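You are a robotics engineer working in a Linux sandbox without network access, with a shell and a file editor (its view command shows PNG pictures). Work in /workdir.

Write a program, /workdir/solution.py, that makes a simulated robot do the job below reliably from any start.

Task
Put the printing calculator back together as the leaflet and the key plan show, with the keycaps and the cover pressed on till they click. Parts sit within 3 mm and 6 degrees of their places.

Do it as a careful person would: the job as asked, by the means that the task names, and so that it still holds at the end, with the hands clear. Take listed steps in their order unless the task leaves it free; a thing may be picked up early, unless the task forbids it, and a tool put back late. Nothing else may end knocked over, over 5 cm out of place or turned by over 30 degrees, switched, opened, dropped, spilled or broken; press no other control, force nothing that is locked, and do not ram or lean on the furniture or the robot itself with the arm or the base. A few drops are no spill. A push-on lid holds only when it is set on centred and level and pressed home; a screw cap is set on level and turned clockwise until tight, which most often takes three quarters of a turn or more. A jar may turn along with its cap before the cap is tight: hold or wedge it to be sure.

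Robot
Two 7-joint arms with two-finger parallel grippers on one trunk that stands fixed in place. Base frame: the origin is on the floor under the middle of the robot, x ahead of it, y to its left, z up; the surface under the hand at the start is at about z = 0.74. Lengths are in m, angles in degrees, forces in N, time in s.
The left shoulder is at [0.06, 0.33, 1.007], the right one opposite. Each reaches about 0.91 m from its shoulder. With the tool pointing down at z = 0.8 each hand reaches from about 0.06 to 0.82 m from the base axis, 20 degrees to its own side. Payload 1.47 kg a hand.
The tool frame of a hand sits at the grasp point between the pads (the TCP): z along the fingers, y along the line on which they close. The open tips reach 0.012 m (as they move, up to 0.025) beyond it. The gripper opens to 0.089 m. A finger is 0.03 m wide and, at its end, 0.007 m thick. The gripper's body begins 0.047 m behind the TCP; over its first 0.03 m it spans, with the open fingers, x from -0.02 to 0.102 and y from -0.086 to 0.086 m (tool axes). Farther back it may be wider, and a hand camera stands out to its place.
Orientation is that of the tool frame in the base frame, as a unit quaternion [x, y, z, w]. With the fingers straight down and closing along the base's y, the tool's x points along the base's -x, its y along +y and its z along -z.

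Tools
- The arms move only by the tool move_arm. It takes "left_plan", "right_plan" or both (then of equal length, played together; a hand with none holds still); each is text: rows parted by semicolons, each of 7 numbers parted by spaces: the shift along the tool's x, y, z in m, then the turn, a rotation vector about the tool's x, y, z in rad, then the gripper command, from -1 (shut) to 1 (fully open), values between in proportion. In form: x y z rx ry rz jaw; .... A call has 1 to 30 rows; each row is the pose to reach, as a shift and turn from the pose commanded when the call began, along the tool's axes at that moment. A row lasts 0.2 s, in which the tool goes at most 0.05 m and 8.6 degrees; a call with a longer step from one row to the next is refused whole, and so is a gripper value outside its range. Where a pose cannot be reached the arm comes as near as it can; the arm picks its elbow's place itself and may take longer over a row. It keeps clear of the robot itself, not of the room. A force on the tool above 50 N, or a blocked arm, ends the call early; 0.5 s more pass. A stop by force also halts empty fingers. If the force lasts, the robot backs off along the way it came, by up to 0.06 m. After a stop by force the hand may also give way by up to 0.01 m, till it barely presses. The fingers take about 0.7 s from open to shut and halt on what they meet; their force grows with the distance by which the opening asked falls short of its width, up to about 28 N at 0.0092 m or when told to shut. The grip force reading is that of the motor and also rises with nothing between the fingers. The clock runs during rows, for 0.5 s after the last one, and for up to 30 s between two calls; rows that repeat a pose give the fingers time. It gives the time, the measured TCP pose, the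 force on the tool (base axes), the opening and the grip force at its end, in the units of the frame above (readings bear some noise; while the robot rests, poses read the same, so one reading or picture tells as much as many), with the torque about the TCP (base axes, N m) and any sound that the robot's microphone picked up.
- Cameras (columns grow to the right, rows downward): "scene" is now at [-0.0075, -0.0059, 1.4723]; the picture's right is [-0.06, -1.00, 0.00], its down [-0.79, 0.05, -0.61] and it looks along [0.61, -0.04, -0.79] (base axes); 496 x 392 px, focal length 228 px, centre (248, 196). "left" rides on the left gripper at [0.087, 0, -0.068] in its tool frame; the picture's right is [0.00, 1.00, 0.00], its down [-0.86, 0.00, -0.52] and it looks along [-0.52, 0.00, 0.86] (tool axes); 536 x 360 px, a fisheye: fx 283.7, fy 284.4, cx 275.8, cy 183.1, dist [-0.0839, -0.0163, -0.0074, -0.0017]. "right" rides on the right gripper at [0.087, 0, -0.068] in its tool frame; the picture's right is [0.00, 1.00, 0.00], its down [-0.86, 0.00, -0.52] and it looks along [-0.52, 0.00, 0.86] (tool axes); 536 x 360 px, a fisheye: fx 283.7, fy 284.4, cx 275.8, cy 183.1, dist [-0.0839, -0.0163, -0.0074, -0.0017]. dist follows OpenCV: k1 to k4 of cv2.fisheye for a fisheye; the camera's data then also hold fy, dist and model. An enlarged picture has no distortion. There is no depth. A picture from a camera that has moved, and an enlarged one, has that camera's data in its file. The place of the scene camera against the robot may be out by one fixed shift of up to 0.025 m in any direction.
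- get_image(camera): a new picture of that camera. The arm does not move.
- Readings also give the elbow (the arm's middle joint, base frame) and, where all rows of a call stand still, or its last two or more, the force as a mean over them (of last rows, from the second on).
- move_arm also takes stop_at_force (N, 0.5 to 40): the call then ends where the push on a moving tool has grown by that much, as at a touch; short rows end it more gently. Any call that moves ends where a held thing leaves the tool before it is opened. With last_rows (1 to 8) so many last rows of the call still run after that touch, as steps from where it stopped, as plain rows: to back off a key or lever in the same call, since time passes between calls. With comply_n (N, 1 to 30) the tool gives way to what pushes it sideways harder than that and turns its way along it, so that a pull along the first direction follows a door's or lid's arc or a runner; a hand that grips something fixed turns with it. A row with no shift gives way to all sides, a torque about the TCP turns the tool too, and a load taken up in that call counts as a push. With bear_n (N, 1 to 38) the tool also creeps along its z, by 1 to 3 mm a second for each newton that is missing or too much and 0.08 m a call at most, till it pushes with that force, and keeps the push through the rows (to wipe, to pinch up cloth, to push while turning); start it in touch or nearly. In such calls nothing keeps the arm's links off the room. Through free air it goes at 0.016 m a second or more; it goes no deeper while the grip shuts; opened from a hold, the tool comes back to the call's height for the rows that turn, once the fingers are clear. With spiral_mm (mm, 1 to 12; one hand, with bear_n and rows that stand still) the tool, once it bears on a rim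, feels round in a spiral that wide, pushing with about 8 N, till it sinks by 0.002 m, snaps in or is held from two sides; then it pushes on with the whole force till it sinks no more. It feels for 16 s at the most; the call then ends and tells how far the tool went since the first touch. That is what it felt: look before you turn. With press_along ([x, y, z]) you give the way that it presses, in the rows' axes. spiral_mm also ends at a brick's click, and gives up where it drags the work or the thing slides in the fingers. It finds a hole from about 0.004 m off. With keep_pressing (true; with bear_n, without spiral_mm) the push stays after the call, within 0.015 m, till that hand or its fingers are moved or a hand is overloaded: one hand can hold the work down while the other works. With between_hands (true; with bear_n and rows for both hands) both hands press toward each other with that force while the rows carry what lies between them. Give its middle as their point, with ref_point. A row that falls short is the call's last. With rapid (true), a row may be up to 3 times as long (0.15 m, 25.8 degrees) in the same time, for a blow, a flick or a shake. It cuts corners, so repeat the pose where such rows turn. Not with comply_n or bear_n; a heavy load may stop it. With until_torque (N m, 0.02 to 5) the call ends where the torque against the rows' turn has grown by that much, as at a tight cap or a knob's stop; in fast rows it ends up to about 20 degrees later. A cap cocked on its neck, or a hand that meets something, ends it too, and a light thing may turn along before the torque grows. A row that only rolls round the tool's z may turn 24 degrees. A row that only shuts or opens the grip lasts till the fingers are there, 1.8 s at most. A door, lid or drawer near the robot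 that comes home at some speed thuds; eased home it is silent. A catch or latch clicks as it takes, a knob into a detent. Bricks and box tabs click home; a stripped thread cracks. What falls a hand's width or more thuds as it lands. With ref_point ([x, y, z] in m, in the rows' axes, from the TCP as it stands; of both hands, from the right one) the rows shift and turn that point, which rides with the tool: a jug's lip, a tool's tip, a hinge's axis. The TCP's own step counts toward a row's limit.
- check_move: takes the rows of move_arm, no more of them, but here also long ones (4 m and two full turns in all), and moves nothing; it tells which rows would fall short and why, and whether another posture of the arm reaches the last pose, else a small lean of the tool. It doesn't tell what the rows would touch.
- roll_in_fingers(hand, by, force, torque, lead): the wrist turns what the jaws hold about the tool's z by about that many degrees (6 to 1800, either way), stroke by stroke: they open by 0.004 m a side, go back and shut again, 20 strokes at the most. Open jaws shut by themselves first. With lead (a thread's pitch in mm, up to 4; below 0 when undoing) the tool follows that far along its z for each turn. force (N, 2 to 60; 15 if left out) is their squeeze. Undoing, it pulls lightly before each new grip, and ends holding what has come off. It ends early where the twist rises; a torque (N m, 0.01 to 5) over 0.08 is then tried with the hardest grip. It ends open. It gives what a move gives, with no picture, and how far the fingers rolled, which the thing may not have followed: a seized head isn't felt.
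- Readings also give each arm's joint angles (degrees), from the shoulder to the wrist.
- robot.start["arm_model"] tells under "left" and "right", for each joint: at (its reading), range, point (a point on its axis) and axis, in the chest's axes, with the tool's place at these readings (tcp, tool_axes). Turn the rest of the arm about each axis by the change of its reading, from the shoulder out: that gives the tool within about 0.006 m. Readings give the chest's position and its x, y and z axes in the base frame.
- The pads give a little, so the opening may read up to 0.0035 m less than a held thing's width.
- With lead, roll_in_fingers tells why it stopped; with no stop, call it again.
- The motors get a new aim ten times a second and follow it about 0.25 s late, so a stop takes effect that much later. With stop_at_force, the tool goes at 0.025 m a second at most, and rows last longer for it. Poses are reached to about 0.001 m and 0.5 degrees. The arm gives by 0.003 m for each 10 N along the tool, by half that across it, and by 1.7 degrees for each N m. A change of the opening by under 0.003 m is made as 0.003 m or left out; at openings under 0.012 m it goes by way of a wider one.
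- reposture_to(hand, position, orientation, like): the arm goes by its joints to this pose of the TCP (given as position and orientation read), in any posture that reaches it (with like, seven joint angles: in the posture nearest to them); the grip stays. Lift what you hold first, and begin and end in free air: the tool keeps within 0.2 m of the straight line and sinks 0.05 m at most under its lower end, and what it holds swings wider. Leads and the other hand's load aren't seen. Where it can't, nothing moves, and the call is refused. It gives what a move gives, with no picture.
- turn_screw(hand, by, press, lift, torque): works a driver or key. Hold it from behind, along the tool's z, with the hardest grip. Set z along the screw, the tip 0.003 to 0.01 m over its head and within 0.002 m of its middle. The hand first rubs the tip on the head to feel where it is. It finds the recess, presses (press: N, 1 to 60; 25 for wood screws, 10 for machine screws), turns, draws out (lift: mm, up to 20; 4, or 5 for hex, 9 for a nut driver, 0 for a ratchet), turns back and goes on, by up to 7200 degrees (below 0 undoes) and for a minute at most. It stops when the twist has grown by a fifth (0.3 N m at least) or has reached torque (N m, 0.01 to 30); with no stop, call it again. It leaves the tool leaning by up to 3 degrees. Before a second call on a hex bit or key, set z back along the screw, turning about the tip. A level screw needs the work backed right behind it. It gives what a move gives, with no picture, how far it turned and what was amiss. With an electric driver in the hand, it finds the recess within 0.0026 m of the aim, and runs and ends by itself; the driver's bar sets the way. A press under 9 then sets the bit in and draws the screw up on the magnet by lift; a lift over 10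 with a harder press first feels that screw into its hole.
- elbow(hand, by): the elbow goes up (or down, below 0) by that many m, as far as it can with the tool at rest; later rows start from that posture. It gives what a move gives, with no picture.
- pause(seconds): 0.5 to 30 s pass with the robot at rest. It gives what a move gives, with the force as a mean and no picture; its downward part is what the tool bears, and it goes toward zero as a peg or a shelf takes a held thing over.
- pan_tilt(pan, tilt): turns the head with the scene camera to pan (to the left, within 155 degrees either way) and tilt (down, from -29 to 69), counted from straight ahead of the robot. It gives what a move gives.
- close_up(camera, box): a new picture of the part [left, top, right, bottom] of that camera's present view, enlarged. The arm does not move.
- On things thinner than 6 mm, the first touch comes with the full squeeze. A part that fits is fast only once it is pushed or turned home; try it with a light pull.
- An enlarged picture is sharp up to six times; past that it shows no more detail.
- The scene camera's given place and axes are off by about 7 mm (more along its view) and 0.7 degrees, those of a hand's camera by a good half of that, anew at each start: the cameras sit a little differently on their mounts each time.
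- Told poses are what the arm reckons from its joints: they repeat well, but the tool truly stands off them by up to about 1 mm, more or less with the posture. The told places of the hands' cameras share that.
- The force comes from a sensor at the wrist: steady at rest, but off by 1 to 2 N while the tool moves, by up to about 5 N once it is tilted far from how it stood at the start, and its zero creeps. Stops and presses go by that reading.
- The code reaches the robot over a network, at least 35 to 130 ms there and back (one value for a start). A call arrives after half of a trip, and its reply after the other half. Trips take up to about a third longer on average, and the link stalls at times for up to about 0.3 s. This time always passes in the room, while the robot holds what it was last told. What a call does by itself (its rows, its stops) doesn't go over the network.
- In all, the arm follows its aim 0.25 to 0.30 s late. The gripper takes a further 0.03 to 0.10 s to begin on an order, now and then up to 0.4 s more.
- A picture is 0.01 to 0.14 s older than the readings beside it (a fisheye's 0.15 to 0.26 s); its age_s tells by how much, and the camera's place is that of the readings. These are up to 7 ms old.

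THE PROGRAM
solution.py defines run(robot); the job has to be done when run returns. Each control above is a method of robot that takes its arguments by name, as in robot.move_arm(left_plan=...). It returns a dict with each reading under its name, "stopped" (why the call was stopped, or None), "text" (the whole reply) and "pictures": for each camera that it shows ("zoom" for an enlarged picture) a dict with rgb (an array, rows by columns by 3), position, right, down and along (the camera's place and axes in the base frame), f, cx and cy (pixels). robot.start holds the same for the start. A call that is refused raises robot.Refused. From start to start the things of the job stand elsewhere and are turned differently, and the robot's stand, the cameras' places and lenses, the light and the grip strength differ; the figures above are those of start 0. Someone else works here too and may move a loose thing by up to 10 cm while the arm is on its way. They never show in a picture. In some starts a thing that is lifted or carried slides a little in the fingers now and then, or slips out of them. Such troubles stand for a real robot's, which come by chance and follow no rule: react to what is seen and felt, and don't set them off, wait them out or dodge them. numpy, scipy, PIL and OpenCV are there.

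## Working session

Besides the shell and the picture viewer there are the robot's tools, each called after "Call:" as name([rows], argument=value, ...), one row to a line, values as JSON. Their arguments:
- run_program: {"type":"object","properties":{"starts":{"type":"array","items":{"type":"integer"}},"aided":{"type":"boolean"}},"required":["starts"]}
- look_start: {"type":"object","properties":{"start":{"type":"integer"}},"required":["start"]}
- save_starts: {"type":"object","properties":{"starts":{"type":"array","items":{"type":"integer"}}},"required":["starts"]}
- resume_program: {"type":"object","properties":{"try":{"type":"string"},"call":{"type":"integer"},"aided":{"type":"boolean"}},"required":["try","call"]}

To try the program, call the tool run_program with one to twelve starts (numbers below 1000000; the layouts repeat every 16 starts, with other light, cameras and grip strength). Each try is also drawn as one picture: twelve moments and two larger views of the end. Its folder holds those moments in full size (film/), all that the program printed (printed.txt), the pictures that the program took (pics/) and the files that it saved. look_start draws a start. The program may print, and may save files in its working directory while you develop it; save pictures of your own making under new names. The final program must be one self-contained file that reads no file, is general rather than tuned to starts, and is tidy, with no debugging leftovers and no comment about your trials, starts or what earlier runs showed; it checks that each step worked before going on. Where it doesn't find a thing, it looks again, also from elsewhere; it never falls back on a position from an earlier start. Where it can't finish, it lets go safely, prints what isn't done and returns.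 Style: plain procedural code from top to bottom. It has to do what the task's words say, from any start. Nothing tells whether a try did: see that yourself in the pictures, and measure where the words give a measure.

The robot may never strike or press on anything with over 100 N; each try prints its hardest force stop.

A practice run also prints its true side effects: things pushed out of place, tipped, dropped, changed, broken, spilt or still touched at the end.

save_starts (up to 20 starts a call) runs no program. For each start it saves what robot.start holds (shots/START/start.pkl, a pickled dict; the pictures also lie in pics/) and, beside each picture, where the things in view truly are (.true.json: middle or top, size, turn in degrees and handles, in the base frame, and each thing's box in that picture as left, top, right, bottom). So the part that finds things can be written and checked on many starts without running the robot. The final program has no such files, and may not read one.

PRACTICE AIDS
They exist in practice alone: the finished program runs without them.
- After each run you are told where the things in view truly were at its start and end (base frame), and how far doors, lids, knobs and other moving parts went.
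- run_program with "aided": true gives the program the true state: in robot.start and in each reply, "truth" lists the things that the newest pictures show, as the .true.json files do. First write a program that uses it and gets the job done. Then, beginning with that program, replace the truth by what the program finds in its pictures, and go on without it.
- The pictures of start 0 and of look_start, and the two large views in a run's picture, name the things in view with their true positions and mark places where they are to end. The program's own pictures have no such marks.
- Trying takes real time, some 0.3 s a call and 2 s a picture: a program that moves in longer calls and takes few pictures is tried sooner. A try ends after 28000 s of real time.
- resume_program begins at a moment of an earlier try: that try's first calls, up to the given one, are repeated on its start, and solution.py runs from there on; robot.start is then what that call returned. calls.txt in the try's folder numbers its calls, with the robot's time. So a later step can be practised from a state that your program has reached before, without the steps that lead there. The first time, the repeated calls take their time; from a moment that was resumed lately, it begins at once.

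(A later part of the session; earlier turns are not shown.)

Call:
look_start(start=7)

```text
time: 0.0
left_position: [0.4135, 0.2077, 1.0896]
left_orientation: [0.0, 1.0, 0.0, -0.001]
left_contact_force: [0.0, 0.0, 0.0]
left_torque: [0.0, 0.0, 0.0]
left_finger_gap: 0.0887
left_grasp_force: 0.2
left_joint angles: [37.3, -20.9, -14.7, 116.8, -5.2, 83.5, -155.8]
left_elbow: [0.023, 0.3749, 1.2989]
right_position: [0.4066, -0.2197, 1.0316]
right_orientation: [0.001, 1.0, -0.002, 0.001]
right_contact_force: [0.0, 0.0, 0.0]
right_torque: [0.0, 0.0, 0.0]
right_finger_gap: 0.0887
right_grasp_force: 0.1
right_joint angles: [78.4, -36.3, -46.8, 126.9, -26.2, 80.8, -137.6]
right_elbow: [0.068, -0.4789, 1.264]
chest position: [0.0001, 0.0001, 1.007]
chest axes: [[1.0, -0.0002, 0.0], [0.0002, 1.0, 0.0], [0.0, 0.0, 1.0]]
head pan, tilt: [-7.0, 45.7]
pictures: runs/002_start7/pics/000_scene.png, runs/002_start7/pics/000_right.png, runs/002_start7/pics/000_left.png
```

```bash
cd /workdir; cat > solution.py <<'E'
import numpy as np, pickle
from scipy.spatial.transform import Rotation as Rot
def run(robot):
    r=robot.close_up(camera='scene', box=[135,85,265,200])
    print(r['text'])
    print({k:v for k,v in r['pictures']['zoom'].items() if k!='rgb'}, r['pictures']['zoom']['rgb'].shape)
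    for b in ([140,105,200,150],[195,100,255,145],[145,135,205,180],[200,130,260,175],[150,155,260,195],[255,105,325,190],[205,190,275,275]):
        r=robot.close_up(camera='scene', box=b)
    r=robot.close_up(camera='right', box=[300,100,420,240])
    print(r['text'])
    print({k:v for k,v in r['pictures']['zoom'].items() if k!='rgb'}, r['pictures']['zoom']['rgb'].shape)
E
```

```text
(no output)
```

Call:
run_program(starts=[7], aided=true)

```text
start 7: the program ran to its end; ended at 1 s after 9 calls; force stops 0; side effects: none; picture: runs/003_start7/film.png
truly, at the start (base frame, m): printing calculator middle [0.515, -0.059, 0.765], turned -94.0 degrees; platen roller middle [0.696, -0.147, 0.748], turned -122.0 degrees; ink cartridge middle [0.592, -0.205, 0.751], turned 81.0 degrees; tally roll middle [0.712, -0.306, 0.764], turned 167.0 degrees; number keycap middle [0.463, 0.064, 0.747], turned 62.0 degrees; number keycap middle [0.507, 0.066, 0.747], turned -137.0 degrees; number keycap middle [0.625, 0.212, 0.747], turned 132.0 degrees; number keycap middle [0.566, 0.234, 0.747], turned -42.0 degrees; number keycap middle [0.705, -0.024, 0.747], turned -104.0 degrees; number keycap middle [0.529, 0.183, 0.747], turned 172.0 degrees; number keycap middle [0.575, 0.179, 0.747], turned 155.0 degrees; number keycap middle [0.557, 0.071, 0.747], turned 71.0 degrees; number keycap middle [0.356, -0.064, 0.747], turned 130.0 degrees; number keycap middle [0.458, 0.287, 0.747], turned -84.0 degrees; number keycap middle [0.619, 0.321, 0.747], turned -28.0 degrees; number keycap middle [0.419, 0.113, 0.747], turned -147.0 degrees
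truly, at the end (base frame, m): printing calculator middle [0.515, -0.059, 0.765], turned -94.0 degrees; platen roller middle [0.696, -0.147, 0.748], turned -122.0 degrees; ink cartridge middle [0.592, -0.205, 0.751], turned 81.0 degrees; tally roll middle [0.712, -0.306, 0.764], turned 167.0 degrees; number keycap middle [0.463, 0.064, 0.747], turned 62.0 degrees; number keycap middle [0.507, 0.066, 0.747], turned -137.0 degrees; number keycap middle [0.625, 0.212, 0.747], turned 132.0 degrees; number keycap middle [0.566, 0.234, 0.747], turned -42.0 degrees; number keycap middle [0.705, -0.024, 0.747], turned -104.0 degrees; number keycap middle [0.529, 0.183, 0.747], turned 172.0 degrees; number keycap middle [0.575, 0.179, 0.747], turned 155.0 degrees; number keycap middle [0.557, 0.071, 0.747], turned 71.0 degrees; number keycap middle [0.356, -0.064, 0.747], turned 130.0 degrees; number keycap middle [0.458, 0.287, 0.747], turned -84.0 degrees; number keycap middle [0.619, 0.321, 0.747], turned -28.0 degrees; number keycap middle [0.419, 0.113, 0.747], turned -147.0 degrees
3.41 times; it has an f, cx and cy of its own
{'position': array([ 1.1000e-03, -1.2600e-02,  1.4843e+00]), 'right': array([-0.1211, -0.9926,  0.    ]), 'down': array([-0.7101,  0.0866, -0.6987]), 'along': array([ 0.6936, -0.0846, -0.7154]), 'f': 871.9, 'cx': 411.6, 'cy': 378.4, 'age_s': 0.117} (392, 496, 3)
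3.28 times; it has an f, cx and cy of its own
{'position': array([ 0.3195, -0.2183,  1.0997]), 'right': array([ 7.e-04,  1.e+00, -3.e-03]), 'down': array([0.8541, 0.0009, 0.5202]), 'along': array([ 0.5202, -0.0029, -0.8541]), 'f': 930.0, 'cx': -51.8, 'cy': 321.4, 'age_s': 0.193} (536, 536, 3)
```

```bash
cd /workdir; ls -R runs/003_start7; cat runs/003_start7/printed.txt | head -30; cat runs/003_start7/calls.txt
```

```text
runs/003_start7:
calls.txt
film
film.png
pics
printed.txt
solution.py

runs/003_start7/film:
00_0s.png
01_0s.png
02_0s.png
03_0s.png
04_0s.png
05_0s.png
06_1s.png
07_1s.png
08_1s.png
09_1s.png
10_1s.png
11_1s.png

runs/003_start7/pics:
000_left.json
000_left.png
000_right.json
000_right.png
000_scene.json
000_scene.png
001_zoom.json
001_zoom.png
002_zoom.json
002_zoom.png
003_zoom.json
003_zoom.png
004_zoom.json
004_zoom.png
005_zoom.json
005_zoom.png
006_zoom.json
006_zoom.png
007_zoom.json
007_zoom.png
008_zoom.json
008_zoom.png
009_zoom.json
009_zoom.png
3.41 times; it has an f, cx and cy of its own
{'position': array([ 1.1000e-03, -1.2600e-02,  1.4843e+00]), 'right': array([-0.1211, -0.9926,  0.    ]), 'down': array([-0.7101,  0.0866, -0.6987]), 'along': array([ 0.6936, -0.0846, -0.7154]), 'f': 871.9, 'cx': 411.6, 'cy': 378.4, 'age_s': 0.117} (392, 496, 3)
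3.28 times; it has an f, cx and cy of its own
{'position': array([ 0.3195, -0.2183,  1.0997]), 'right': array([ 7.e-04,  1.e+00, -3.e-03]), 'down': array([0.8541, 0.0009, 0.5202]), 'along': array([ 0.5202, -0.0029, -0.8541]), 'f': 930.0, 'cx': -51.8, 'cy': 321.4, 'age_s': 0.193} (536, 536, 3)
1 0.1 s close_up
2 0.2 s close_up
3 0.3 s close_up
4 0.4 s close_up
5 0.5 s close_up
6 0.6 s close_up
7 0.7 s close_up
8 0.8 s close_up
9 0.9 s close_up
```

View /workdir/runs/003_start7/film.png

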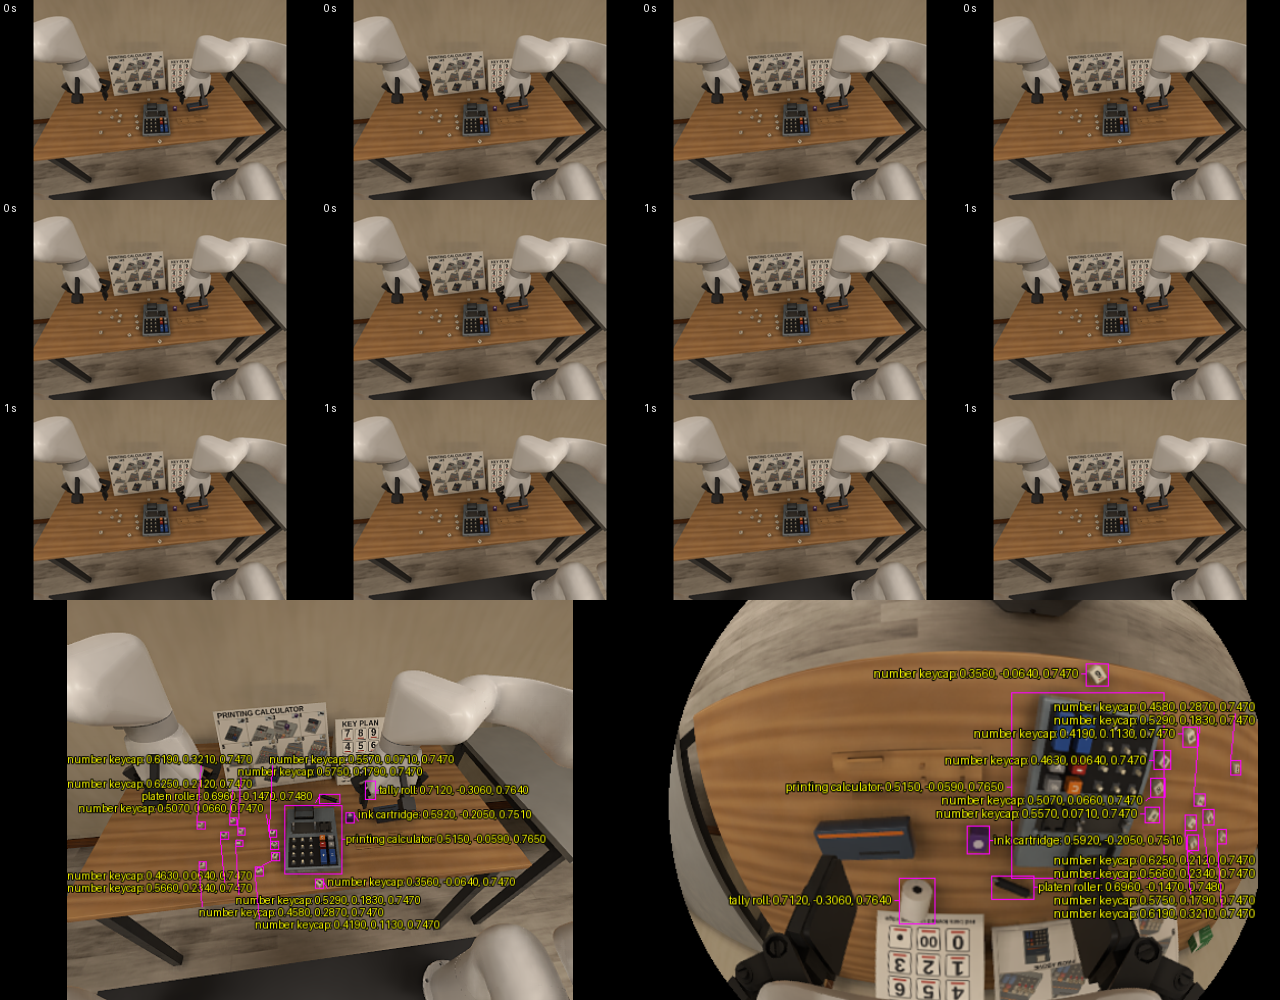

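```bash
cd /workdir; cat > tmp/m.py <<'E'
import sys,cv2,numpy as np
# usage: m.py out cols scale files...
out=sys.argv[1]; cols=int(sys.argv[2]); sc=float(sys.argv[3])
ims=[cv2.imread(f) for f in sys.argv[4:]]
H=max(i.shape[0] for i in ims); W=max(i.shape[1] for i in ims)
rows=(len(ims)+cols-1)//cols
m=np.zeros((int(H*sc)*rows,int(W*sc)*cols,3),np.uint8)
for k,(im,f) in enumerate(zip(ims,sys.argv[4:])):
    im=cv2.resize(im,(int(im.shape[1]*sc),int(im.shape[0]*sc)),interpolation=cv2.INTER_CUBIC if sc>1 else cv2.INTER_AREA)
    cv2.putText(im,f.split('/')[-1][:-4],(3,14),0,0.5,(0,255,255),1)
    r,c=divmod(k,cols); m[r*int(H*sc):r*int(H*sc)+im.shape[0],c*int(W*sc):c*int(W*sc)+im.shape[1]]=im
cv2.imwrite(out,m)
E
python3 tmp/m.py tmp/a.png 3 1 runs/003_start7/pics/00[1-9]_zoom.png
```

```text
(no output)
```

View /workdir/tmp/a.png

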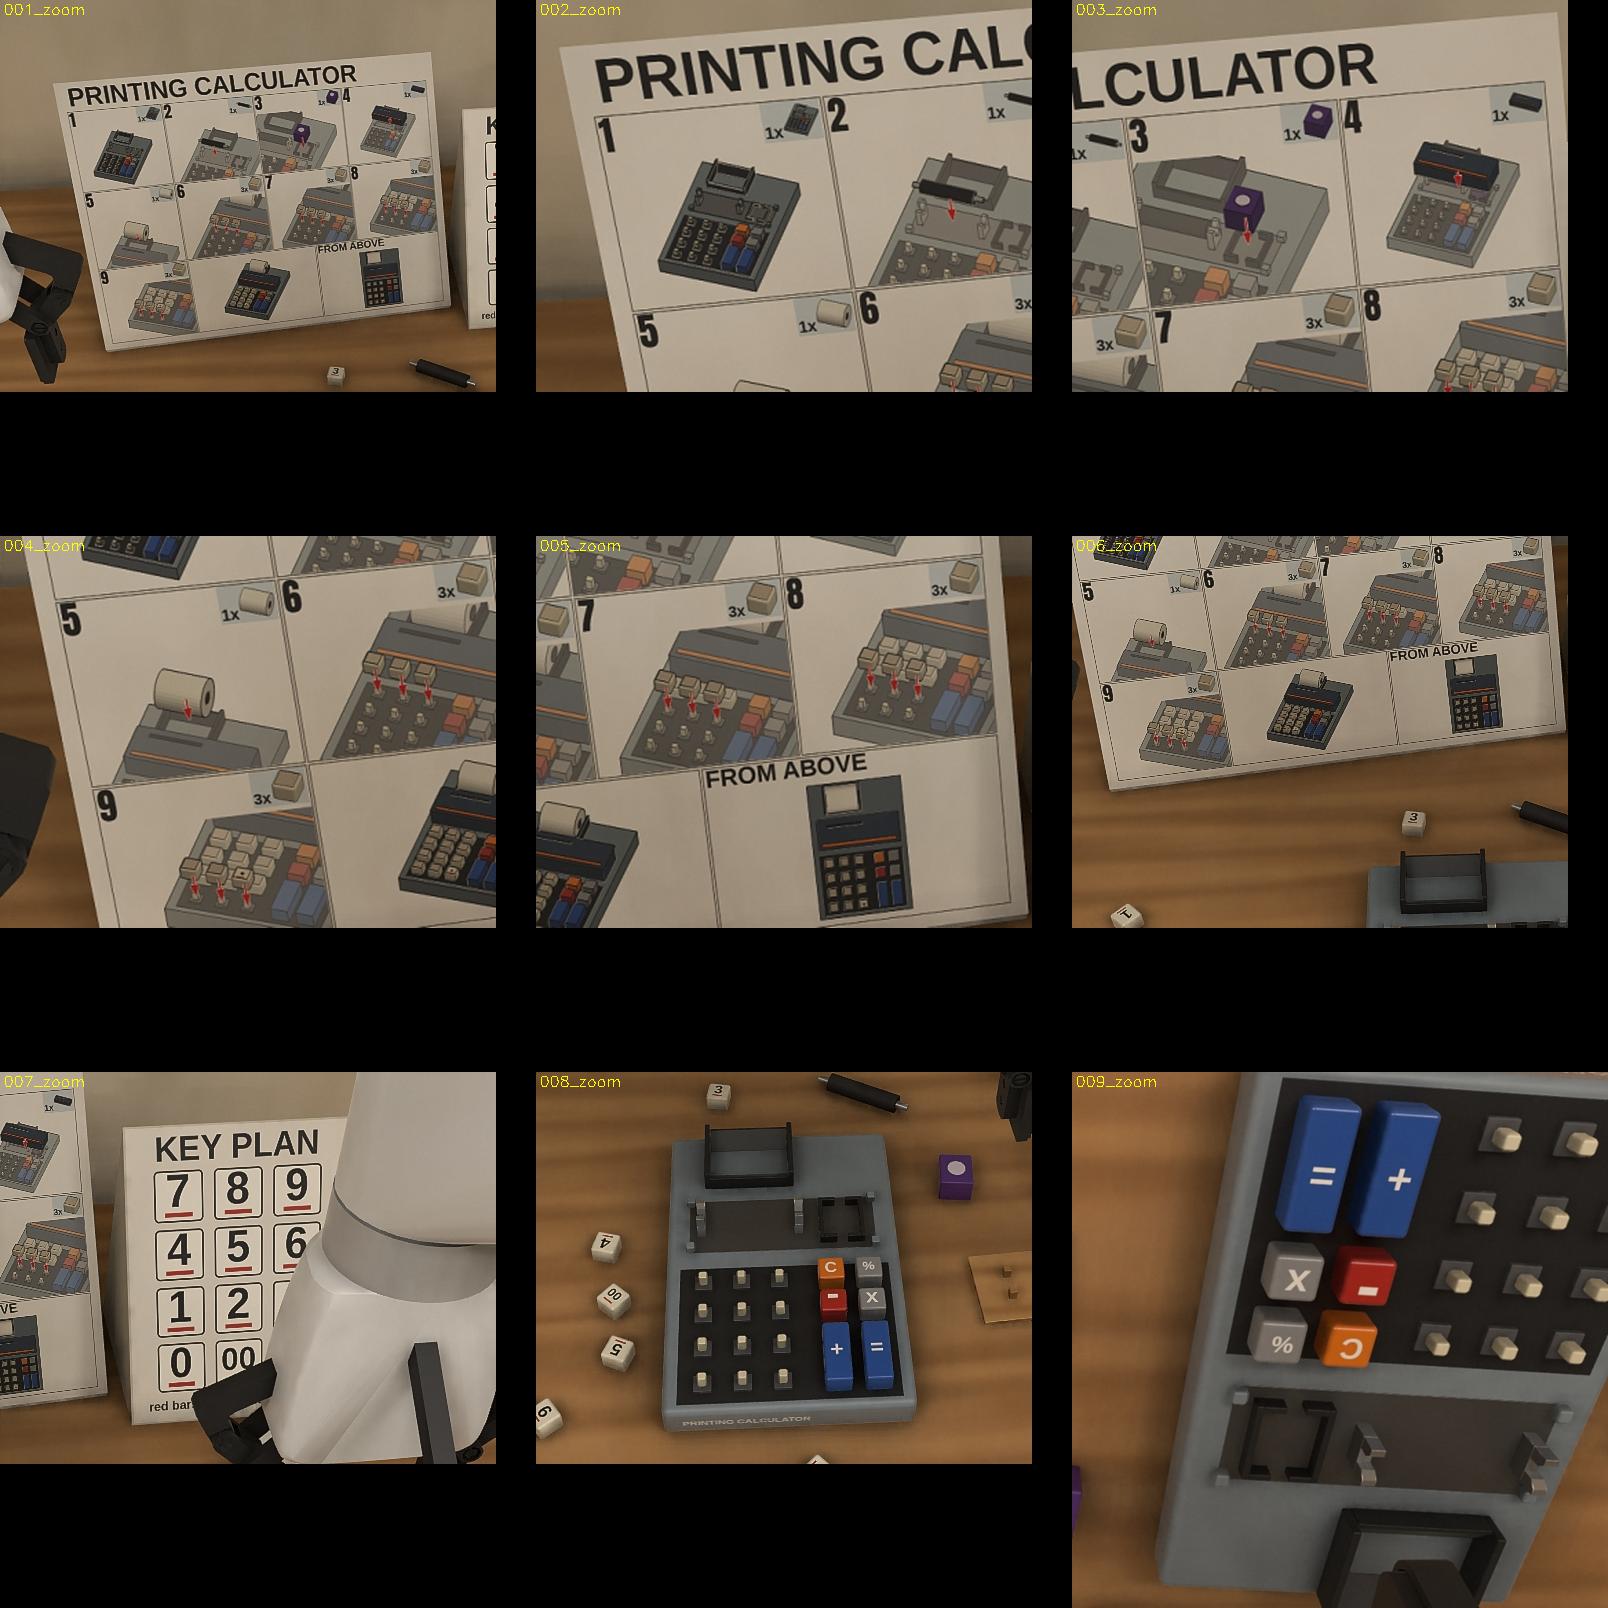

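```bash
cd /workdir; mkdir -p dev; cat > dev/xlib.py <<'E'
import numpy as np, pickle, cv2, time, os
from scipy.spatial.transform import Rotation as Rot
S={'r':None,'jaw':{'left':1.0,'right':1.0},'log':[], 'n':0}
def note(r,tag=''):
    if 'left_position' in r: S['r']=r
    S['log'].append((tag,{k:v for k,v in r.items()}))
    return r
def dump(name='log.pkl'):
    pickle.dump(S['log'],open(name,'wb'))
def pose(h):
    r=S['r']; return np.array(r[h+'_position'],float), Rot.from_quat(r[h+'_orientation']).as_matrix()
def down(yaw=0,tilt=0,roll=0):
    return Rot.from_euler('z',yaw,degrees=True).as_matrix()@Rot.from_euler('y',-tilt,degrees=True).as_matrix()@Rot.from_euler('x',roll,degrees=True).as_matrix()@np.diag([-1.,1,-1])
def rows(h,p,R,jaw,step=0.04,ang=8,hold=0):
    p0,R0=pose(h); d=R0.T@(np.array(p)-p0); w=Rot.from_matrix(R0.T@R).as_rotvec()
    n=int(max(1,np.ceil(np.linalg.norm(d)/step),np.ceil(np.degrees(np.linalg.norm(w))/ang)))
    return [np.r_[d*k/n,w*k/n,jaw] for k in list(range(1,n+1))+[n]*hold]
def txt(rs): return '; '.join(' '.join('%.5f'%v for v in r) for r in rs)
def go(robot,h,p,R,jaw=None,tag='',step=0.04,hold=0,**kw):
    if jaw is not None: S['jaw'][h]=jaw
    while True:
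        rs=rows(h,p,R,S['jaw'][h],step=step,hold=hold)
        r=note(robot.move_arm(**{h+'_plan':txt(rs[:30])},**kw),tag)
        if len(rs)<=30 or r['stopped']: break
    p1,R1=pose(h)
    print(tag,h,'err mm',np.round((p1-p)*1000,1),'deg',np.round(np.degrees(Rot.from_matrix(R1@R.T).as_rotvec()),2),r['stopped'],'F',r[h+'_contact_force'],'gap',r[h+'_finger_gap'],r[h+'_grasp_force'],list(r['pictures']), 't',r['time'])
    return r
def project(pic,P):
    P=np.atleast_2d(P)-pic['position']; x=P@pic['right']; y=P@pic['down']; z=P@pic['along']
    if pic.get('model')=='fisheye':
        r=np.hypot(x,y)+1e-12; t=np.arctan2(r,z); k=pic['dist']; td=t*(1+k[0]*t**2+k[1]*t**4+k[2]*t**6+k[3]*t**8)
        return np.c_[pic['cx']+pic['f']*td*x/r,pic['cy']+pic['fy']*td*y/r]
    return np.c_[pic['cx']+pic['f']*x/z,pic['cy']+pic['f']*y/z]
def zoom_at(robot,h,pic,P,half,tag=''):
    u,v=project(pic,P)[0]
    H,W=pic['rgb'].shape[:2]
    u=np.clip(u,half,W-half); v=np.clip(v,half,H-half)
    return note(robot.close_up(camera=h,box=[int(u-half),int(v-half),int(u+half),int(v+half)]),tag)
E
cat > dev/e1.py <<'E'
def run(robot):
    note(robot.start,'start')
    print(robot.start['truth'])
    t=time.time()
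    r=go(robot,'left',[0.42,0.35,1.05],down(),tag='l')
    print(r['text']); print(r.keys())
    C=np.array([0.515,-0.059,0.77])
    for p,R in (([0.45,-0.059,0.92],down()),([0.50,-0.059,0.88],down(0,-25)),([0.55,-0.059,0.88],down(-60)),([0.5,-0.059,0.88],down(60))):
        r=go(robot,'right',p,R,tag='calc')
        r=go(robot,'right',p,R,tag='calc2')
        pic=r['pictures'].get('right') or robot.get_image(camera='right')['pictures']['right']
        for d in (-0.06,0.03,0.09):
            zoom_at(robot,'right',pic,C+[d,0,0],90,'z')
    print(r['truth'])
    dump()
E
cat dev/xlib.py dev/e1.py > solution.py
```

```text
(no output)
```

Call:
run_program(starts=[7], aided=true)

```text
start 7: the program ran to its end; ended at 16 s after 25 calls; force stops 0; side effects: none; picture: runs/004_start7/film.png
truly, at the start (base frame, m): printing calculator middle [0.515, -0.059, 0.765], turned -94.0 degrees; platen roller middle [0.696, -0.147, 0.748], turned -122.0 degrees; ink cartridge middle [0.592, -0.205, 0.751], turned 81.0 degrees; tally roll middle [0.712, -0.306, 0.764], turned 167.0 degrees; number keycap middle [0.463, 0.064, 0.747], turned 62.0 degrees; number keycap middle [0.507, 0.066, 0.747], turned -137.0 degrees; number keycap middle [0.625, 0.212, 0.747], turned 132.0 degrees; number keycap middle [0.566, 0.234, 0.747], turned -42.0 degrees; number keycap middle [0.705, -0.024, 0.747], turned -104.0 degrees; number keycap middle [0.529, 0.183, 0.747], turned 172.0 degrees; number keycap middle [0.575, 0.179, 0.747], turned 155.0 degrees; number keycap middle [0.557, 0.071, 0.747], turned 71.0 degrees; number keycap middle [0.356, -0.064, 0.747], turned 130.0 degrees; number keycap middle [0.458, 0.287, 0.747], turned -84.0 degrees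; number keycap middle [0.619, 0.321, 0.747], turned -28.0 degrees; number keycap middle [0.419, 0.113, 0.747], turned -147.0 degrees
truly, at the end (base frame, m): printing calculator middle [0.515, -0.059, 0.765], turned -94.0 degrees; platen roller middle [0.696, -0.147, 0.748], turned -122.0 degrees; ink cartridge middle [0.592, -0.205, 0.751], turned 81.0 degrees; tally roll middle [0.712, -0.306, 0.764], turned 167.0 degrees; number keycap middle [0.463, 0.064, 0.747], turned 62.0 degrees; number keycap middle [0.507, 0.066, 0.747], turned -137.0 degrees; number keycap middle [0.625, 0.212, 0.747], turned 132.0 degrees; number keycap middle [0.566, 0.234, 0.747], turned -42.0 degrees; number keycap middle [0.705, -0.024, 0.747], turned -104.0 degrees; number keycap middle [0.529, 0.183, 0.747], turned 172.0 degrees; number keycap middle [0.575, 0.179, 0.747], turned 155.0 degrees; number keycap middle [0.557, 0.071, 0.747], turned 71.0 degrees; number keycap middle [0.356, -0.064, 0.747], turned 130.0 degrees; number keycap middle [0.458, 0.287, 0.747], turned -84.0 degrees; number keycap middle [0.619, 0.321, 0.747], turned -28.0 degrees; number keycap middle [0.419, 0.113, 0.747], turned -147.0 degrees
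 -0.24 -0.1 ] None F [-0.1, 0.1, 0.0] gap 0.0887 0.0 [] t 15.0
calc2 right err mm [ 0.5 -0.4 -0.5] deg [-0.2  -0.11 -0.1 ] None F [0.1, 0.0, 0.1] gap 0.0887 0.0 [] t 15.8
[{'name': 'printing calculator', 'centre': [0.515, -0.059, 0.765], 'size': [0.17, 0.244, 0.051], 'yaw': -94.0, 'tilt': 0, 'foot_top_z': [0.74, 0.791]}, {'name': 'platen roller', 'centre': [0.696, -0.147, 0.748], 'size': [0.082, 0.016, 0.016], 'yaw': -122.0, 'tilt': 0, 'foot_top_z': [0.74, 0.756]}, {'name': 'ink cartridge', 'centre': [0.592, -0.205, 0.751], 'size': [0.026, 0.03, 0.022], 'yaw': 81.0, 'tilt': 0, 'foot_top_z': [0.74, 0.762]}, {'name': 'tally roll', 'centre': [0.712, -0.306, 0.764], 'size': [0.057, 0.048, 0.048], 'yaw': 167.0, 'tilt': 0, 'foot_top_z': [0.74, 0.788]}, {'name': 'number keycap', 'centre': [0.463, 0.064, 0.747], 'size': [0.018, 0.018, 0.015], 'yaw': 62.0, 'tilt': 0, 'foot_top_z': [0.74, 0.755]}, {'name': 'number keycap', 'centre': [0.507, 0.066, 0.747], 'size': [0.018, 0.018, 0.015], 'yaw': -137.0, 'tilt': 0, 'foot_top_z': [0.74, 0.755]}, {'name': 'number keycap', 'centre': [0.625, 0.212, 0.747], 'size': [0.018, 0.018, 0.015], 'yaw': 132.0, 'tilt': 0, 'foot_top_z': [0.74, 0.755]}, {'name': 'number keycap', 'centre': [0.566, 0.234, 0.747], 'size': [0.018, 0.018, 0.015], 'yaw': -42.0, 'tilt': 0, 'foot_top_z': [0.74, 0.755]}, {'name': 'number keycap', 'centre': [0.705, -0.024, 0.747], 'size': [0.018, 0.018, 0.015], 'yaw': -104.0, 'tilt': 0, 'foot_top_z': [0.74, 0.755]}, {'name': 'number keycap', 'centre': [0.529, 0.183, 0.747], 'size': [0.018, 0.018, 0.015], 'yaw': 172.0, 'tilt': 0, 'foot_top_z': [0.74, 0.755]}, {'name': 'number keycap', 'centre': [0.575, 0.179, 0.747], 'size': [0.018, 0.018, 0.015], 'yaw': 155.0, 'tilt': 0, 'foot_top_z': [0.74, 0.755]}, {'name': 'number keycap', 'centre':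 [0.557, 0.071, 0.747], 'size': [0.018, 0.018, 0.015], 'yaw': 71.0, 'tilt': 0, 'foot_top_z': [0.74, 0.755]}, {'name': 'number keycap', 'centre': [0.356, -0.064, 0.747], 'size': [0.018, 0.018, 0.015], 'yaw': 130.0, 'tilt': 0, 'foot_top_z': [0.74, 0.755]}, {'name': 'number keycap', 'centre': [0.458, 0.287, 0.747], 'size': [0.018, 0.018, 0.015], 'yaw': -84.0, 'tilt': 0, 'foot_top_z': [0.74, 0.755]}, {'name': 'number keycap', 'centre': [0.619, 0.321, 0.747], 'size': [0.018, 0.018, 0.015], 'yaw': -28.0, 'tilt': 0, 'foot_top_z': [0.74, 0.755]}, {'name': 'number keycap', 'centre': [0.419, 0.113, 0.747], 'size': [0.018, 0.018, 0.015], 'yaw': -147.0, 'tilt': 0, 'foot_top_z': [0.74, 0.755]}]
```

```bash
cd /workdir; d=$(ls -d runs/* | tail -1); ls $d $d/pics; cut -c1-1500 $d/printed.txt
```

```text
runs/004_start7:
calls.txt
film
film.png
log.pkl
pics
printed.txt
solution.py

runs/004_start7/pics:
000_left.json
000_left.png
000_right.json
000_right.png
000_scene.json
000_scene.png
004_right.json
004_right.png
005_zoom.json
005_zoom.png
006_zoom.json
006_zoom.png
007_zoom.json
007_zoom.png
011_right.json
011_right.png
012_zoom.json
012_zoom.png
013_zoom.json
013_zoom.png
014_zoom.json
014_zoom.png
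017_right.json
017_right.png
018_zoom.json
018_zoom.png
019_zoom.json
019_zoom.png
020_zoom.json
020_zoom.png
024_right.json
024_right.png
025_zoom.json
025_zoom.png
026_zoom.json
026_zoom.png
027_zoom.json
027_zoom.png
[{'name': 'printing calculator', 'centre': [0.515, -0.059, 0.765], 'size': [0.17, 0.244, 0.051], 'yaw': -94.0, 'tilt': 0, 'foot_top_z': [0.74, 0.791]}, {'name': 'platen roller', 'centre': [0.696, -0.147, 0.748], 'size': [0.082, 0.016, 0.016], 'yaw': -122.0, 'tilt': 0, 'foot_top_z': [0.74, 0.756]}, {'name': 'ink cartridge', 'centre': [0.592, -0.205, 0.751], 'size': [0.026, 0.03, 0.022], 'yaw': 81.0, 'tilt': 0, 'foot_top_z': [0.74, 0.762]}, {'name': 'tally roll', 'centre': [0.712, -0.306, 0.764], 'size': [0.057, 0.048, 0.048], 'yaw': 167.0, 'tilt': 0, 'foot_top_z': [0.74, 0.788]}, {'name': 'number keycap', 'centre': [0.463, 0.064, 0.747], 'size': [0.018, 0.018, 0.015], 'yaw': 62.0, 'tilt': 0, 'foot_top_z': [0.74, 0.755]}, {'name': 'number keycap', 'centre': [0.507, 0.066, 0.747], 'size': [0.018, 0.018, 0.015], 'yaw': -137.0, 'tilt': 0, 'foot_top_z': [0.74, 0.755]}, {'name': 'number keycap', 'centre': [0.625, 0.212, 0.747], 'size': [0.018, 0.018, 0.015], 'yaw': 132.0, 'tilt': 0, 'foot_top_z': [0.74, 0.755]}, {'name': 'number keycap', 'centre': [0.566, 0.234, 0.747], 'size': [0.018, 0.018, 0.015], 'yaw': -42.0, 'tilt': 0, 'foot_top_z': [0.74, 0.755]}, {'name': 'number keycap', 'centre': [0.705, -0.024, 0.747], 'size': [0.018, 0.018, 0.015], 'yaw': -104.0, 'tilt': 0, 'foot_top_z': [0.74, 0.755]}, {'name': 'number keycap', 'centre': [0.529, 0.183, 0.747], 'size': [0.018, 0.018, 0.015], 'yaw': 172.0, 'tilt': 0, 'foot_top_z': [0.74, 0.755]}, {'name': 'number keycap', 'centre': [0.575
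l left err mm [-0.4  0.2  0.4] deg [-0.11  0.11  0.  ] None F [-0.2, -0.2, 0.1] gap 0.0887 0.1 [] t 1.4
time: 1.4
left_position: [0.4196, 0.3502, 1.0504]
left_orientation: [0.0, 1.0, -0.001, -0.001]
left_contact_force: [-0.2, -0.2, 0.1]
left_torque: [0.03, -0.04, 0.0]
left_finger_gap: 0.0887
left_grasp_force: 0.1
left_joint angles: [30.4, -26.5, -27.1, 125.5, -11.8, 78.8, -171.9]
left_elbow: [-0.0051, 0.396, 1.2901]
right_position: [0.4067, -0.2197, 1.0315]
right_orientation: [0.001, 1.0, -0.002, 0.001]
right_contact_force: [0.2, -0.1, -0.1]
right_torque: [0.0, 0.02, 0.01]
right_finger_gap: 0.0887
right_grasp_force: 0.1
right_joint angles: [78.4, -36.4, -46.8, 126.9, -26.2, 80.8, -137.6]
right_elbow: [0.068, -0.4789, 1.264]
left joints allow a turn about the tool's z of: [60.0, -360.0]
chest position: [0.0001, 0.0001, 1.007]
chest axes: [[1.0, 0.0, 0.0], [0.0, 1.0, 0.0], [0.0, 0.0, 1.0]]
head pan, tilt: [-7.0, 45.7]
dict_keys(['stopped', 'text', 'time', 'left_position', 'left_orientation', 'left_contact_force', 'left_torque', 'left_finger_gap', 'left_grasp_force', 'left_joint angles', 'left_elbow', 'right_position', 'right_orientation', 'right_contact_force', 'right_torque', 'right_finger_gap', 'right_grasp_force', 'right_joint angles', 'right_elbow', "left joints allow a turn about the tool's z of", 'chest position', 'chest axes', 'head pan, tilt', 'truth', 'pictures'])
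calc right err mm [ 1.  -0.4  0.4] deg [-0.23  0.11 -0.23] None F [0.2, 0.1, 0.5] gap 0.0887 0.1 [] t 3.3
calc2 right err mm [-1.   0.5  0.4] deg [ 0.34  0.   -0.11] None F [0.3, 0.3, 0.0] gap 0.0887 0.0 [] t 4.1
calc right err mm [0.9 0.4 0.1] deg [-0.04  0.07  0.36] None F [0.4, 0.3, 0.3] gap 0.0887 0.0 [] t 6.0
calc2 right err mm [-0.9  0.7 -0.4] deg [-0.16 -0.4  -0.2 ] None F [0.2, 0.2, 0.0] gap 0.0887 0.2 [] t 6.8
calc right err mm [ 0.8 -0.8  0.8] deg [-0.04  0.16  0.25] None F [0.1, -0.1, 0.3] gap 0.0887 0.0 [] t 9.7
calc2 right err mm [-0.9 -0.3 -0.6] deg [ 0.02  0.26 -0.1 ] None F [0.0, 0.0, 0.2] gap 0.0887 0.0 [] t 10.5
calc right err mm [ 0.2  0.8 -0.2] deg [ 0.27 -0.24 -0.1 ] None F [-0.1, 0.1, 0.0] gap 0.0887 0.0 [] t 15.0
calc2 right err mm [ 0.5 -0.4 -0.5] deg [-0.2  -0.11 -0.1 ] None F [0.1, 0.0, 0.1] gap 0.0887 0.0 [] t 15.8
[{'name': 'printing calculator', 'centre': [0.515, -0.059, 0.765], 'size': [0.17, 0.244, 0.051], 'yaw': -94.0, 'tilt': 0, 'foot_top_z': [0.74, 0.791]}, {'name': 'platen roller', 'centre': [0.696, -0.147, 0.748], 'size': [0.082, 0.016, 0.016], 'yaw': -122.0, 'tilt': 0, 'foot_top_z': [0.74, 0.756]}, {'name': 'ink cartridge', 'centre': [0.592, -0.205, 0.751], 'size': [0.026, 0.03, 0.022], 'yaw': 81.0, 'tilt': 0, 'foot_top_z': [0.74, 0.762]}, {'name': 'tally roll', 'centre': [0.712, -0.306, 0.764], 'size': [0.057, 0.048, 0.048], 'yaw': 167.0, 'tilt': 0, 'foot_top_z': [0.74, 0.788]}, {'name': 'number keycap', 'centre': [0.463, 0.064, 0.747], 'size': [0.018, 0.018, 0.015], 'yaw': 62.0, 'tilt': 0, 'foot_top_z': [0.74, 0.755]}, {'name': 'number keycap', 'centre': [0.507, 0.066, 0.747], 'size': [0.018, 0.018, 0.015], 'yaw': -137.0, 'tilt': 0, 'foot_top_z': [0.74, 0.755]}, {'name': 'number keycap', 'centre': [0.625, 0.212, 0.747], 'size': [0.018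, 0.018, 0.015], 'yaw': 132.0, 'tilt': 0, 'foot_top_z': [0.74, 0.755]}, {'name': 'number keycap', 'centre': [0.566, 0.234, 0.747], 'size': [0.018, 0.018, 0.015], 'yaw': -42.0, 'tilt': 0, 'foot_top_z': [0.74, 0.755]}, {'name': 'number keycap', 'centre': [0.705, -0.024, 0.747], 'size': [0.018, 0.018, 0.015], 'yaw': -104.0, 'tilt': 0, 'foot_top_z': [0.74, 0.755]}, {'name': 'number keycap', 'centre': [0.529, 0.183, 0.747], 'size': [0.018, 0.018, 0.015], 'yaw': 172.0, 'tilt': 0, 'foot_top_z': [0.74, 0.755]}, {'name': 'number keycap', 'centre': [0.575
```

```bash
cd /workdir; d=runs/004_start7/pics; python3 tmp/m.py tmp/a.png 4 0.85 $d/004_right.png $d/00[5-7]_zoom.png $d/011_right.png $d/01[2-4]_zoom.png $d/017_right.png $d/01[89]_zoom.png $d/020_zoom.png $d/024_right.png $d/02[5-7]_zoom.png; cat runs/004_start7/calls.txt | head -12
```

```text
1 1.4 s move_arm
2 3.3 s move_arm
3 4.1 s move_arm
4 4.2 s get_image
5 4.3 s close_up
6 4.4 s close_up
7 4.5 s close_up
8 6.0 s move_arm
9 6.8 s move_arm
10 6.9 s get_image
11 7.0 s close_up
12 7.1 s close_up
```

View /workdir/tmp/a.png

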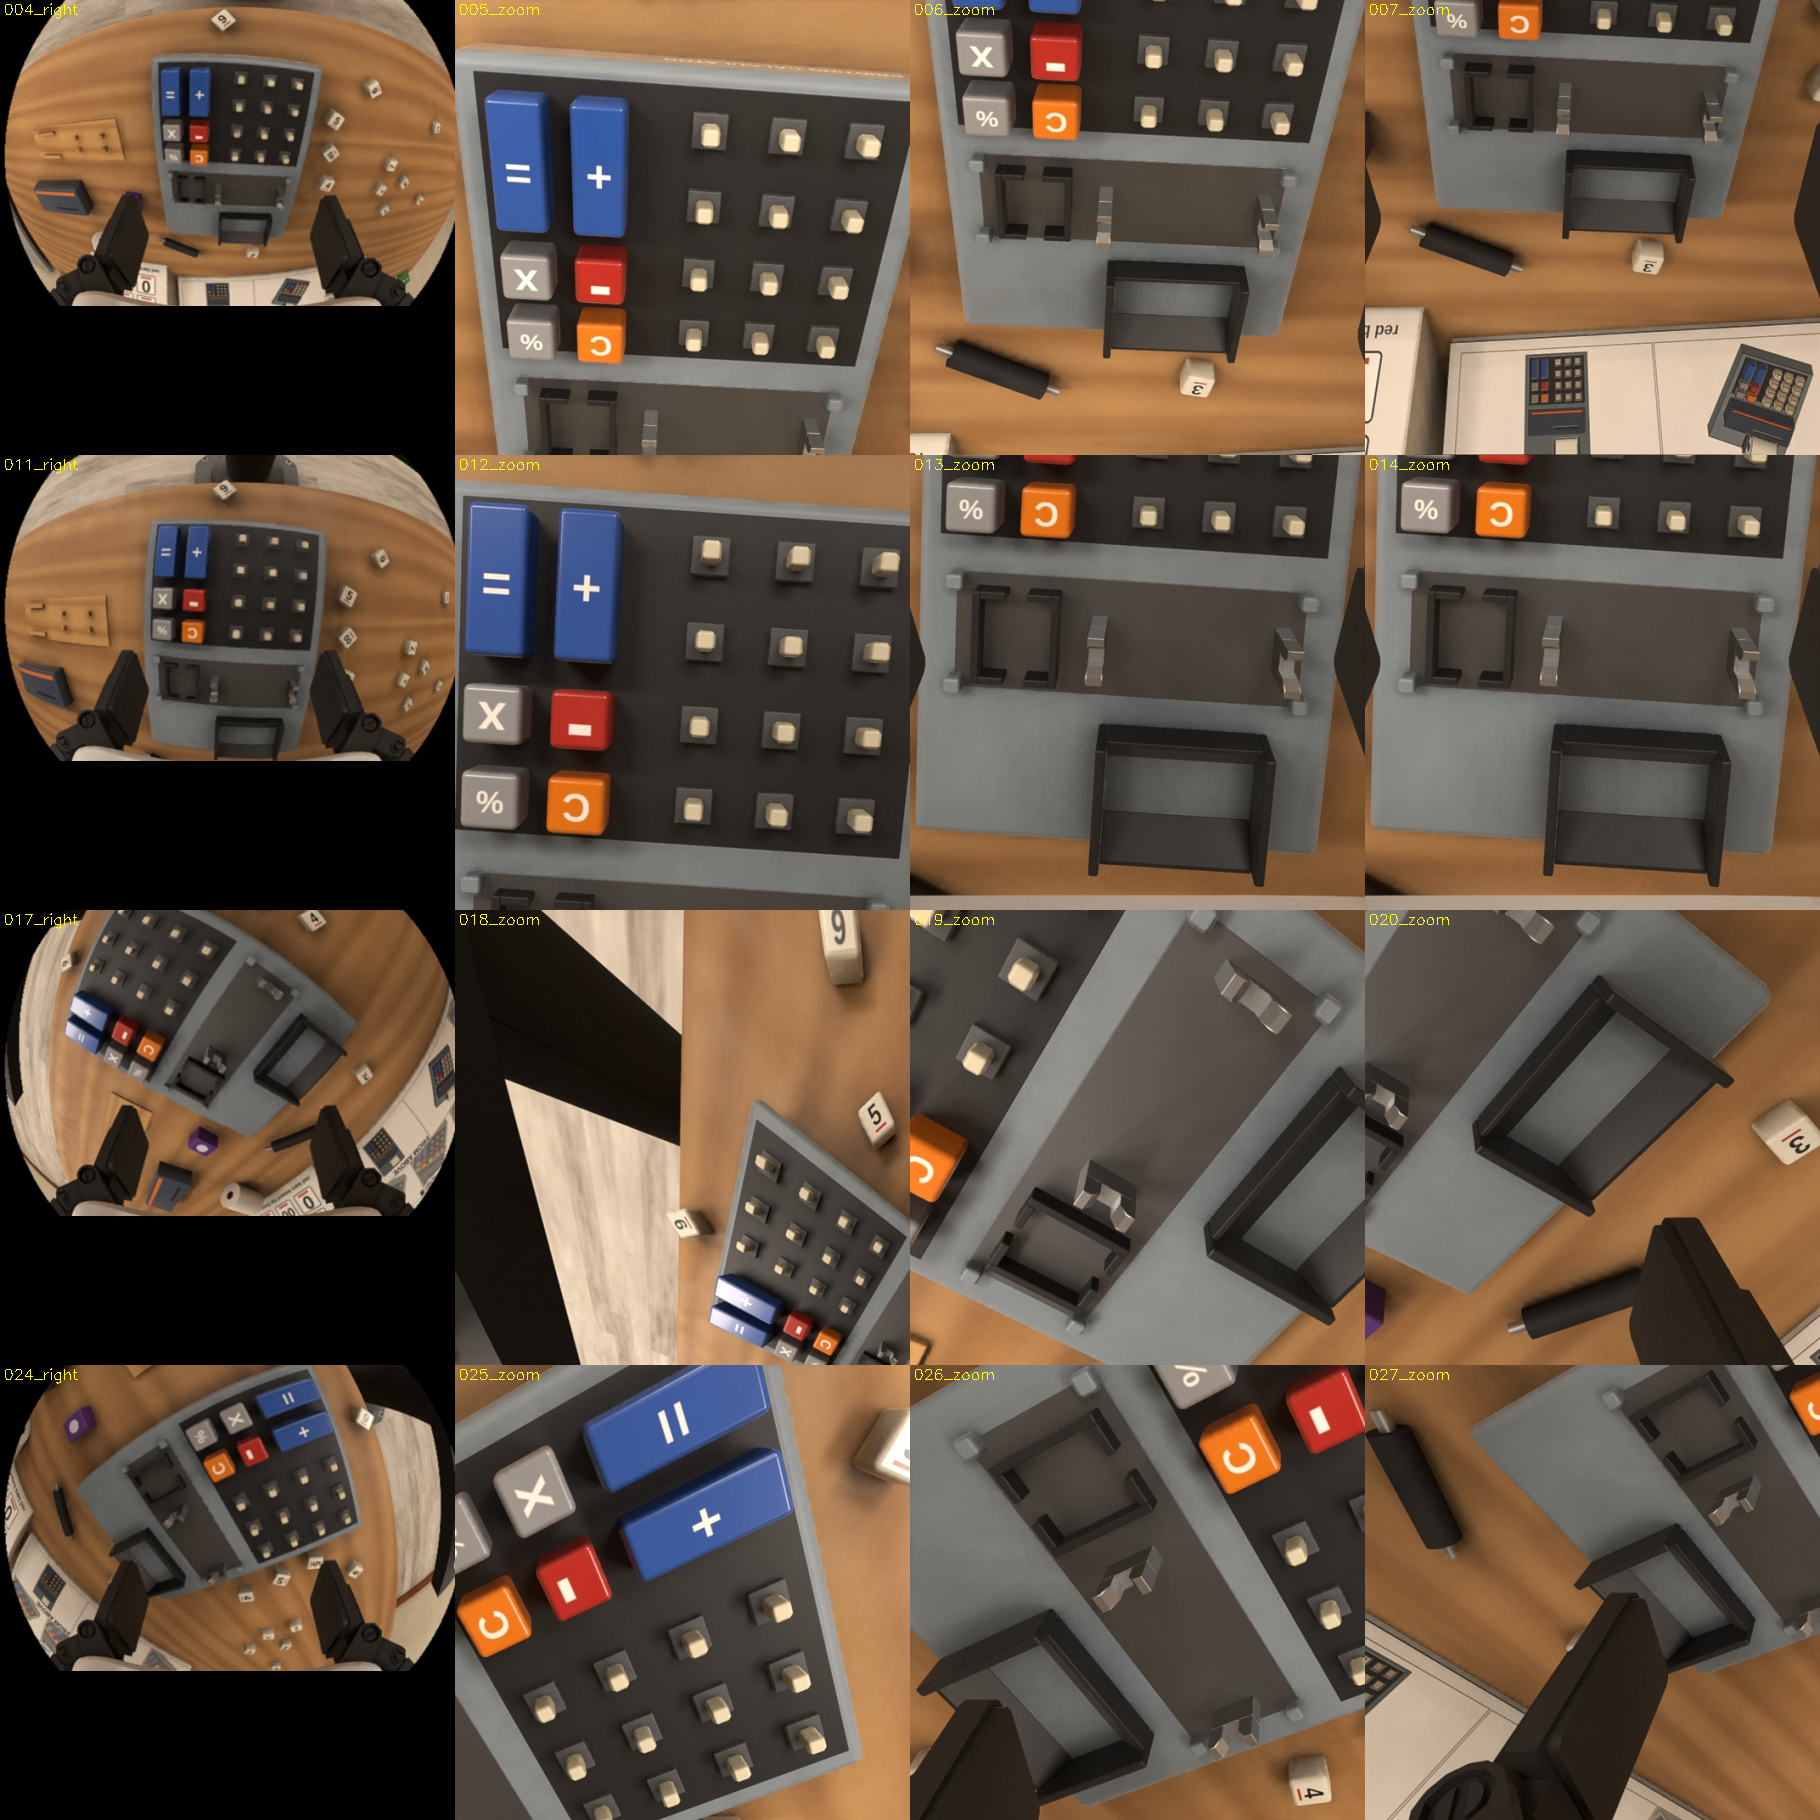

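```bash
cd /workdir; python3 - <<'E'
s=open('dev/xlib.py').read()
s=s.replace("def pose(h):","""def P(*a):
    with open('out.txt','a') as f: print(*a,file=f)
CMD={}
def meas(h):
    r=S['r']; return np.array(r[h+'_position'],float), Rot.from_quat(r[h+'_orientation']).as_matrix()
def pose(h):
    if h not in CMD: CMD[h]=meas(h)
    return CMD[h]
def oldpose(h):""")
s=s.replace("""        if len(rs)<=30 or r['stopped']: break
    p1,R1=pose(h)
    print(""","""        p0,R0=pose(h); l=rs[:30][-1]
        CMD[h]=meas(h) if r['stopped'] else (p0+R0@l[:3],R0@Rot.from_rotvec(l[3:6]).as_matrix())
        if len(rs)<=30 or r['stopped']: break
    p1,R1=meas(h)
    P(""")
s=s.replace(",list(r['pictures']), 't'",",'t'")
s+='''
CAMP=np.array([0.087,0,-0.068])
def look_pose(target,dist,az,el):
    R=down(az,58.8-el); a=R@np.array([-0.518,0,0.855])
    return np.array(target)-a*dist-R@CAMP,R
def look(robot,h,target,dist,az,el,halves=(60,),tag='',pts=None):
    p,R=look_pose(target,dist,az,el)
    r=go(robot,h,p,R,tag=tag,hold=2)
    pic=note(robot.get_image(camera=h),tag+'_full')['pictures'][h]
    for hf in halves:
        for q in (pts or [target]): zoom_at(robot,h,pic,np.array(q),hf,tag)
'''
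open('dev/xlib.py','w').write(s)
E
cat > dev/e2.py <<'E'
def run(robot):
    note(robot.start,'start')
    r=go(robot,'left',[0.40,0.45,1.05],down(),tag='l')
    C=np.array([0.515,-0.059,0.765]); Rc=Rot.from_euler('z',-94,degrees=True).as_matrix()
    W=lambda x,y,z:C+Rc@np.array([x,y,z])
    r=go(robot,'right',[0.45,-0.06,0.95],down(),tag='a')
    for i in range(3):
        r=note(robot.pause(seconds=0.5)); P(r['right_position'],r['right_orientation'])
    for az,el in ((-4,85),(-4,55),(-4,28),(41,45),(86,28),(86,60),(131,60),(176,60),(176,85),(86,85)):
        look(robot,'right',W(0,0.0,0),0.24,az,el,halves=(),tag='calc')
        pic=S['log'][-1][1]['pictures']['right']
        zoom_at(robot,'right',pic,W(0,0,0),150,'calc_all')
        for q in (W(-0.035,-0.055,0),W(0.035,0.035,0),W(-0.04,0.07,0)):
            zoom_at(robot,'right',pic,q,65,'calc_part')
    r=go(robot,'right',[0.45,-0.2,0.98],down(),tag='a')
    for name,q,views in (('cart',[0.592,-0.205,0.751],((-9,88),(-9,35),(81,35))),('platen',[0.696,-0.147,0.748],((0,85),(-20,45))),('roll',[0.712,-0.306,0.764],((0,85),(0,45))),('cover',[0.565,-0.37,0.755],((0,88),(0,30),(85,30)))):
        for az,el in views:
            look(robot,'right',q,0.2,az,el,halves=(120 if name=='cover' else 65 if name!='cart' else 40,),tag=name)
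    r=go(robot,'right',[0.40,-0.4,1.05],down(),tag='a')
    for az,el in ((0,88),(6,55),(6,25)):
        look(robot,'left',[0.458,0.287,0.748],0.18,az,el,halves=(30,),tag='key')
    dump()
E
cat dev/xlib.py dev/e2.py > solution.py
```

```text
(no output)
```

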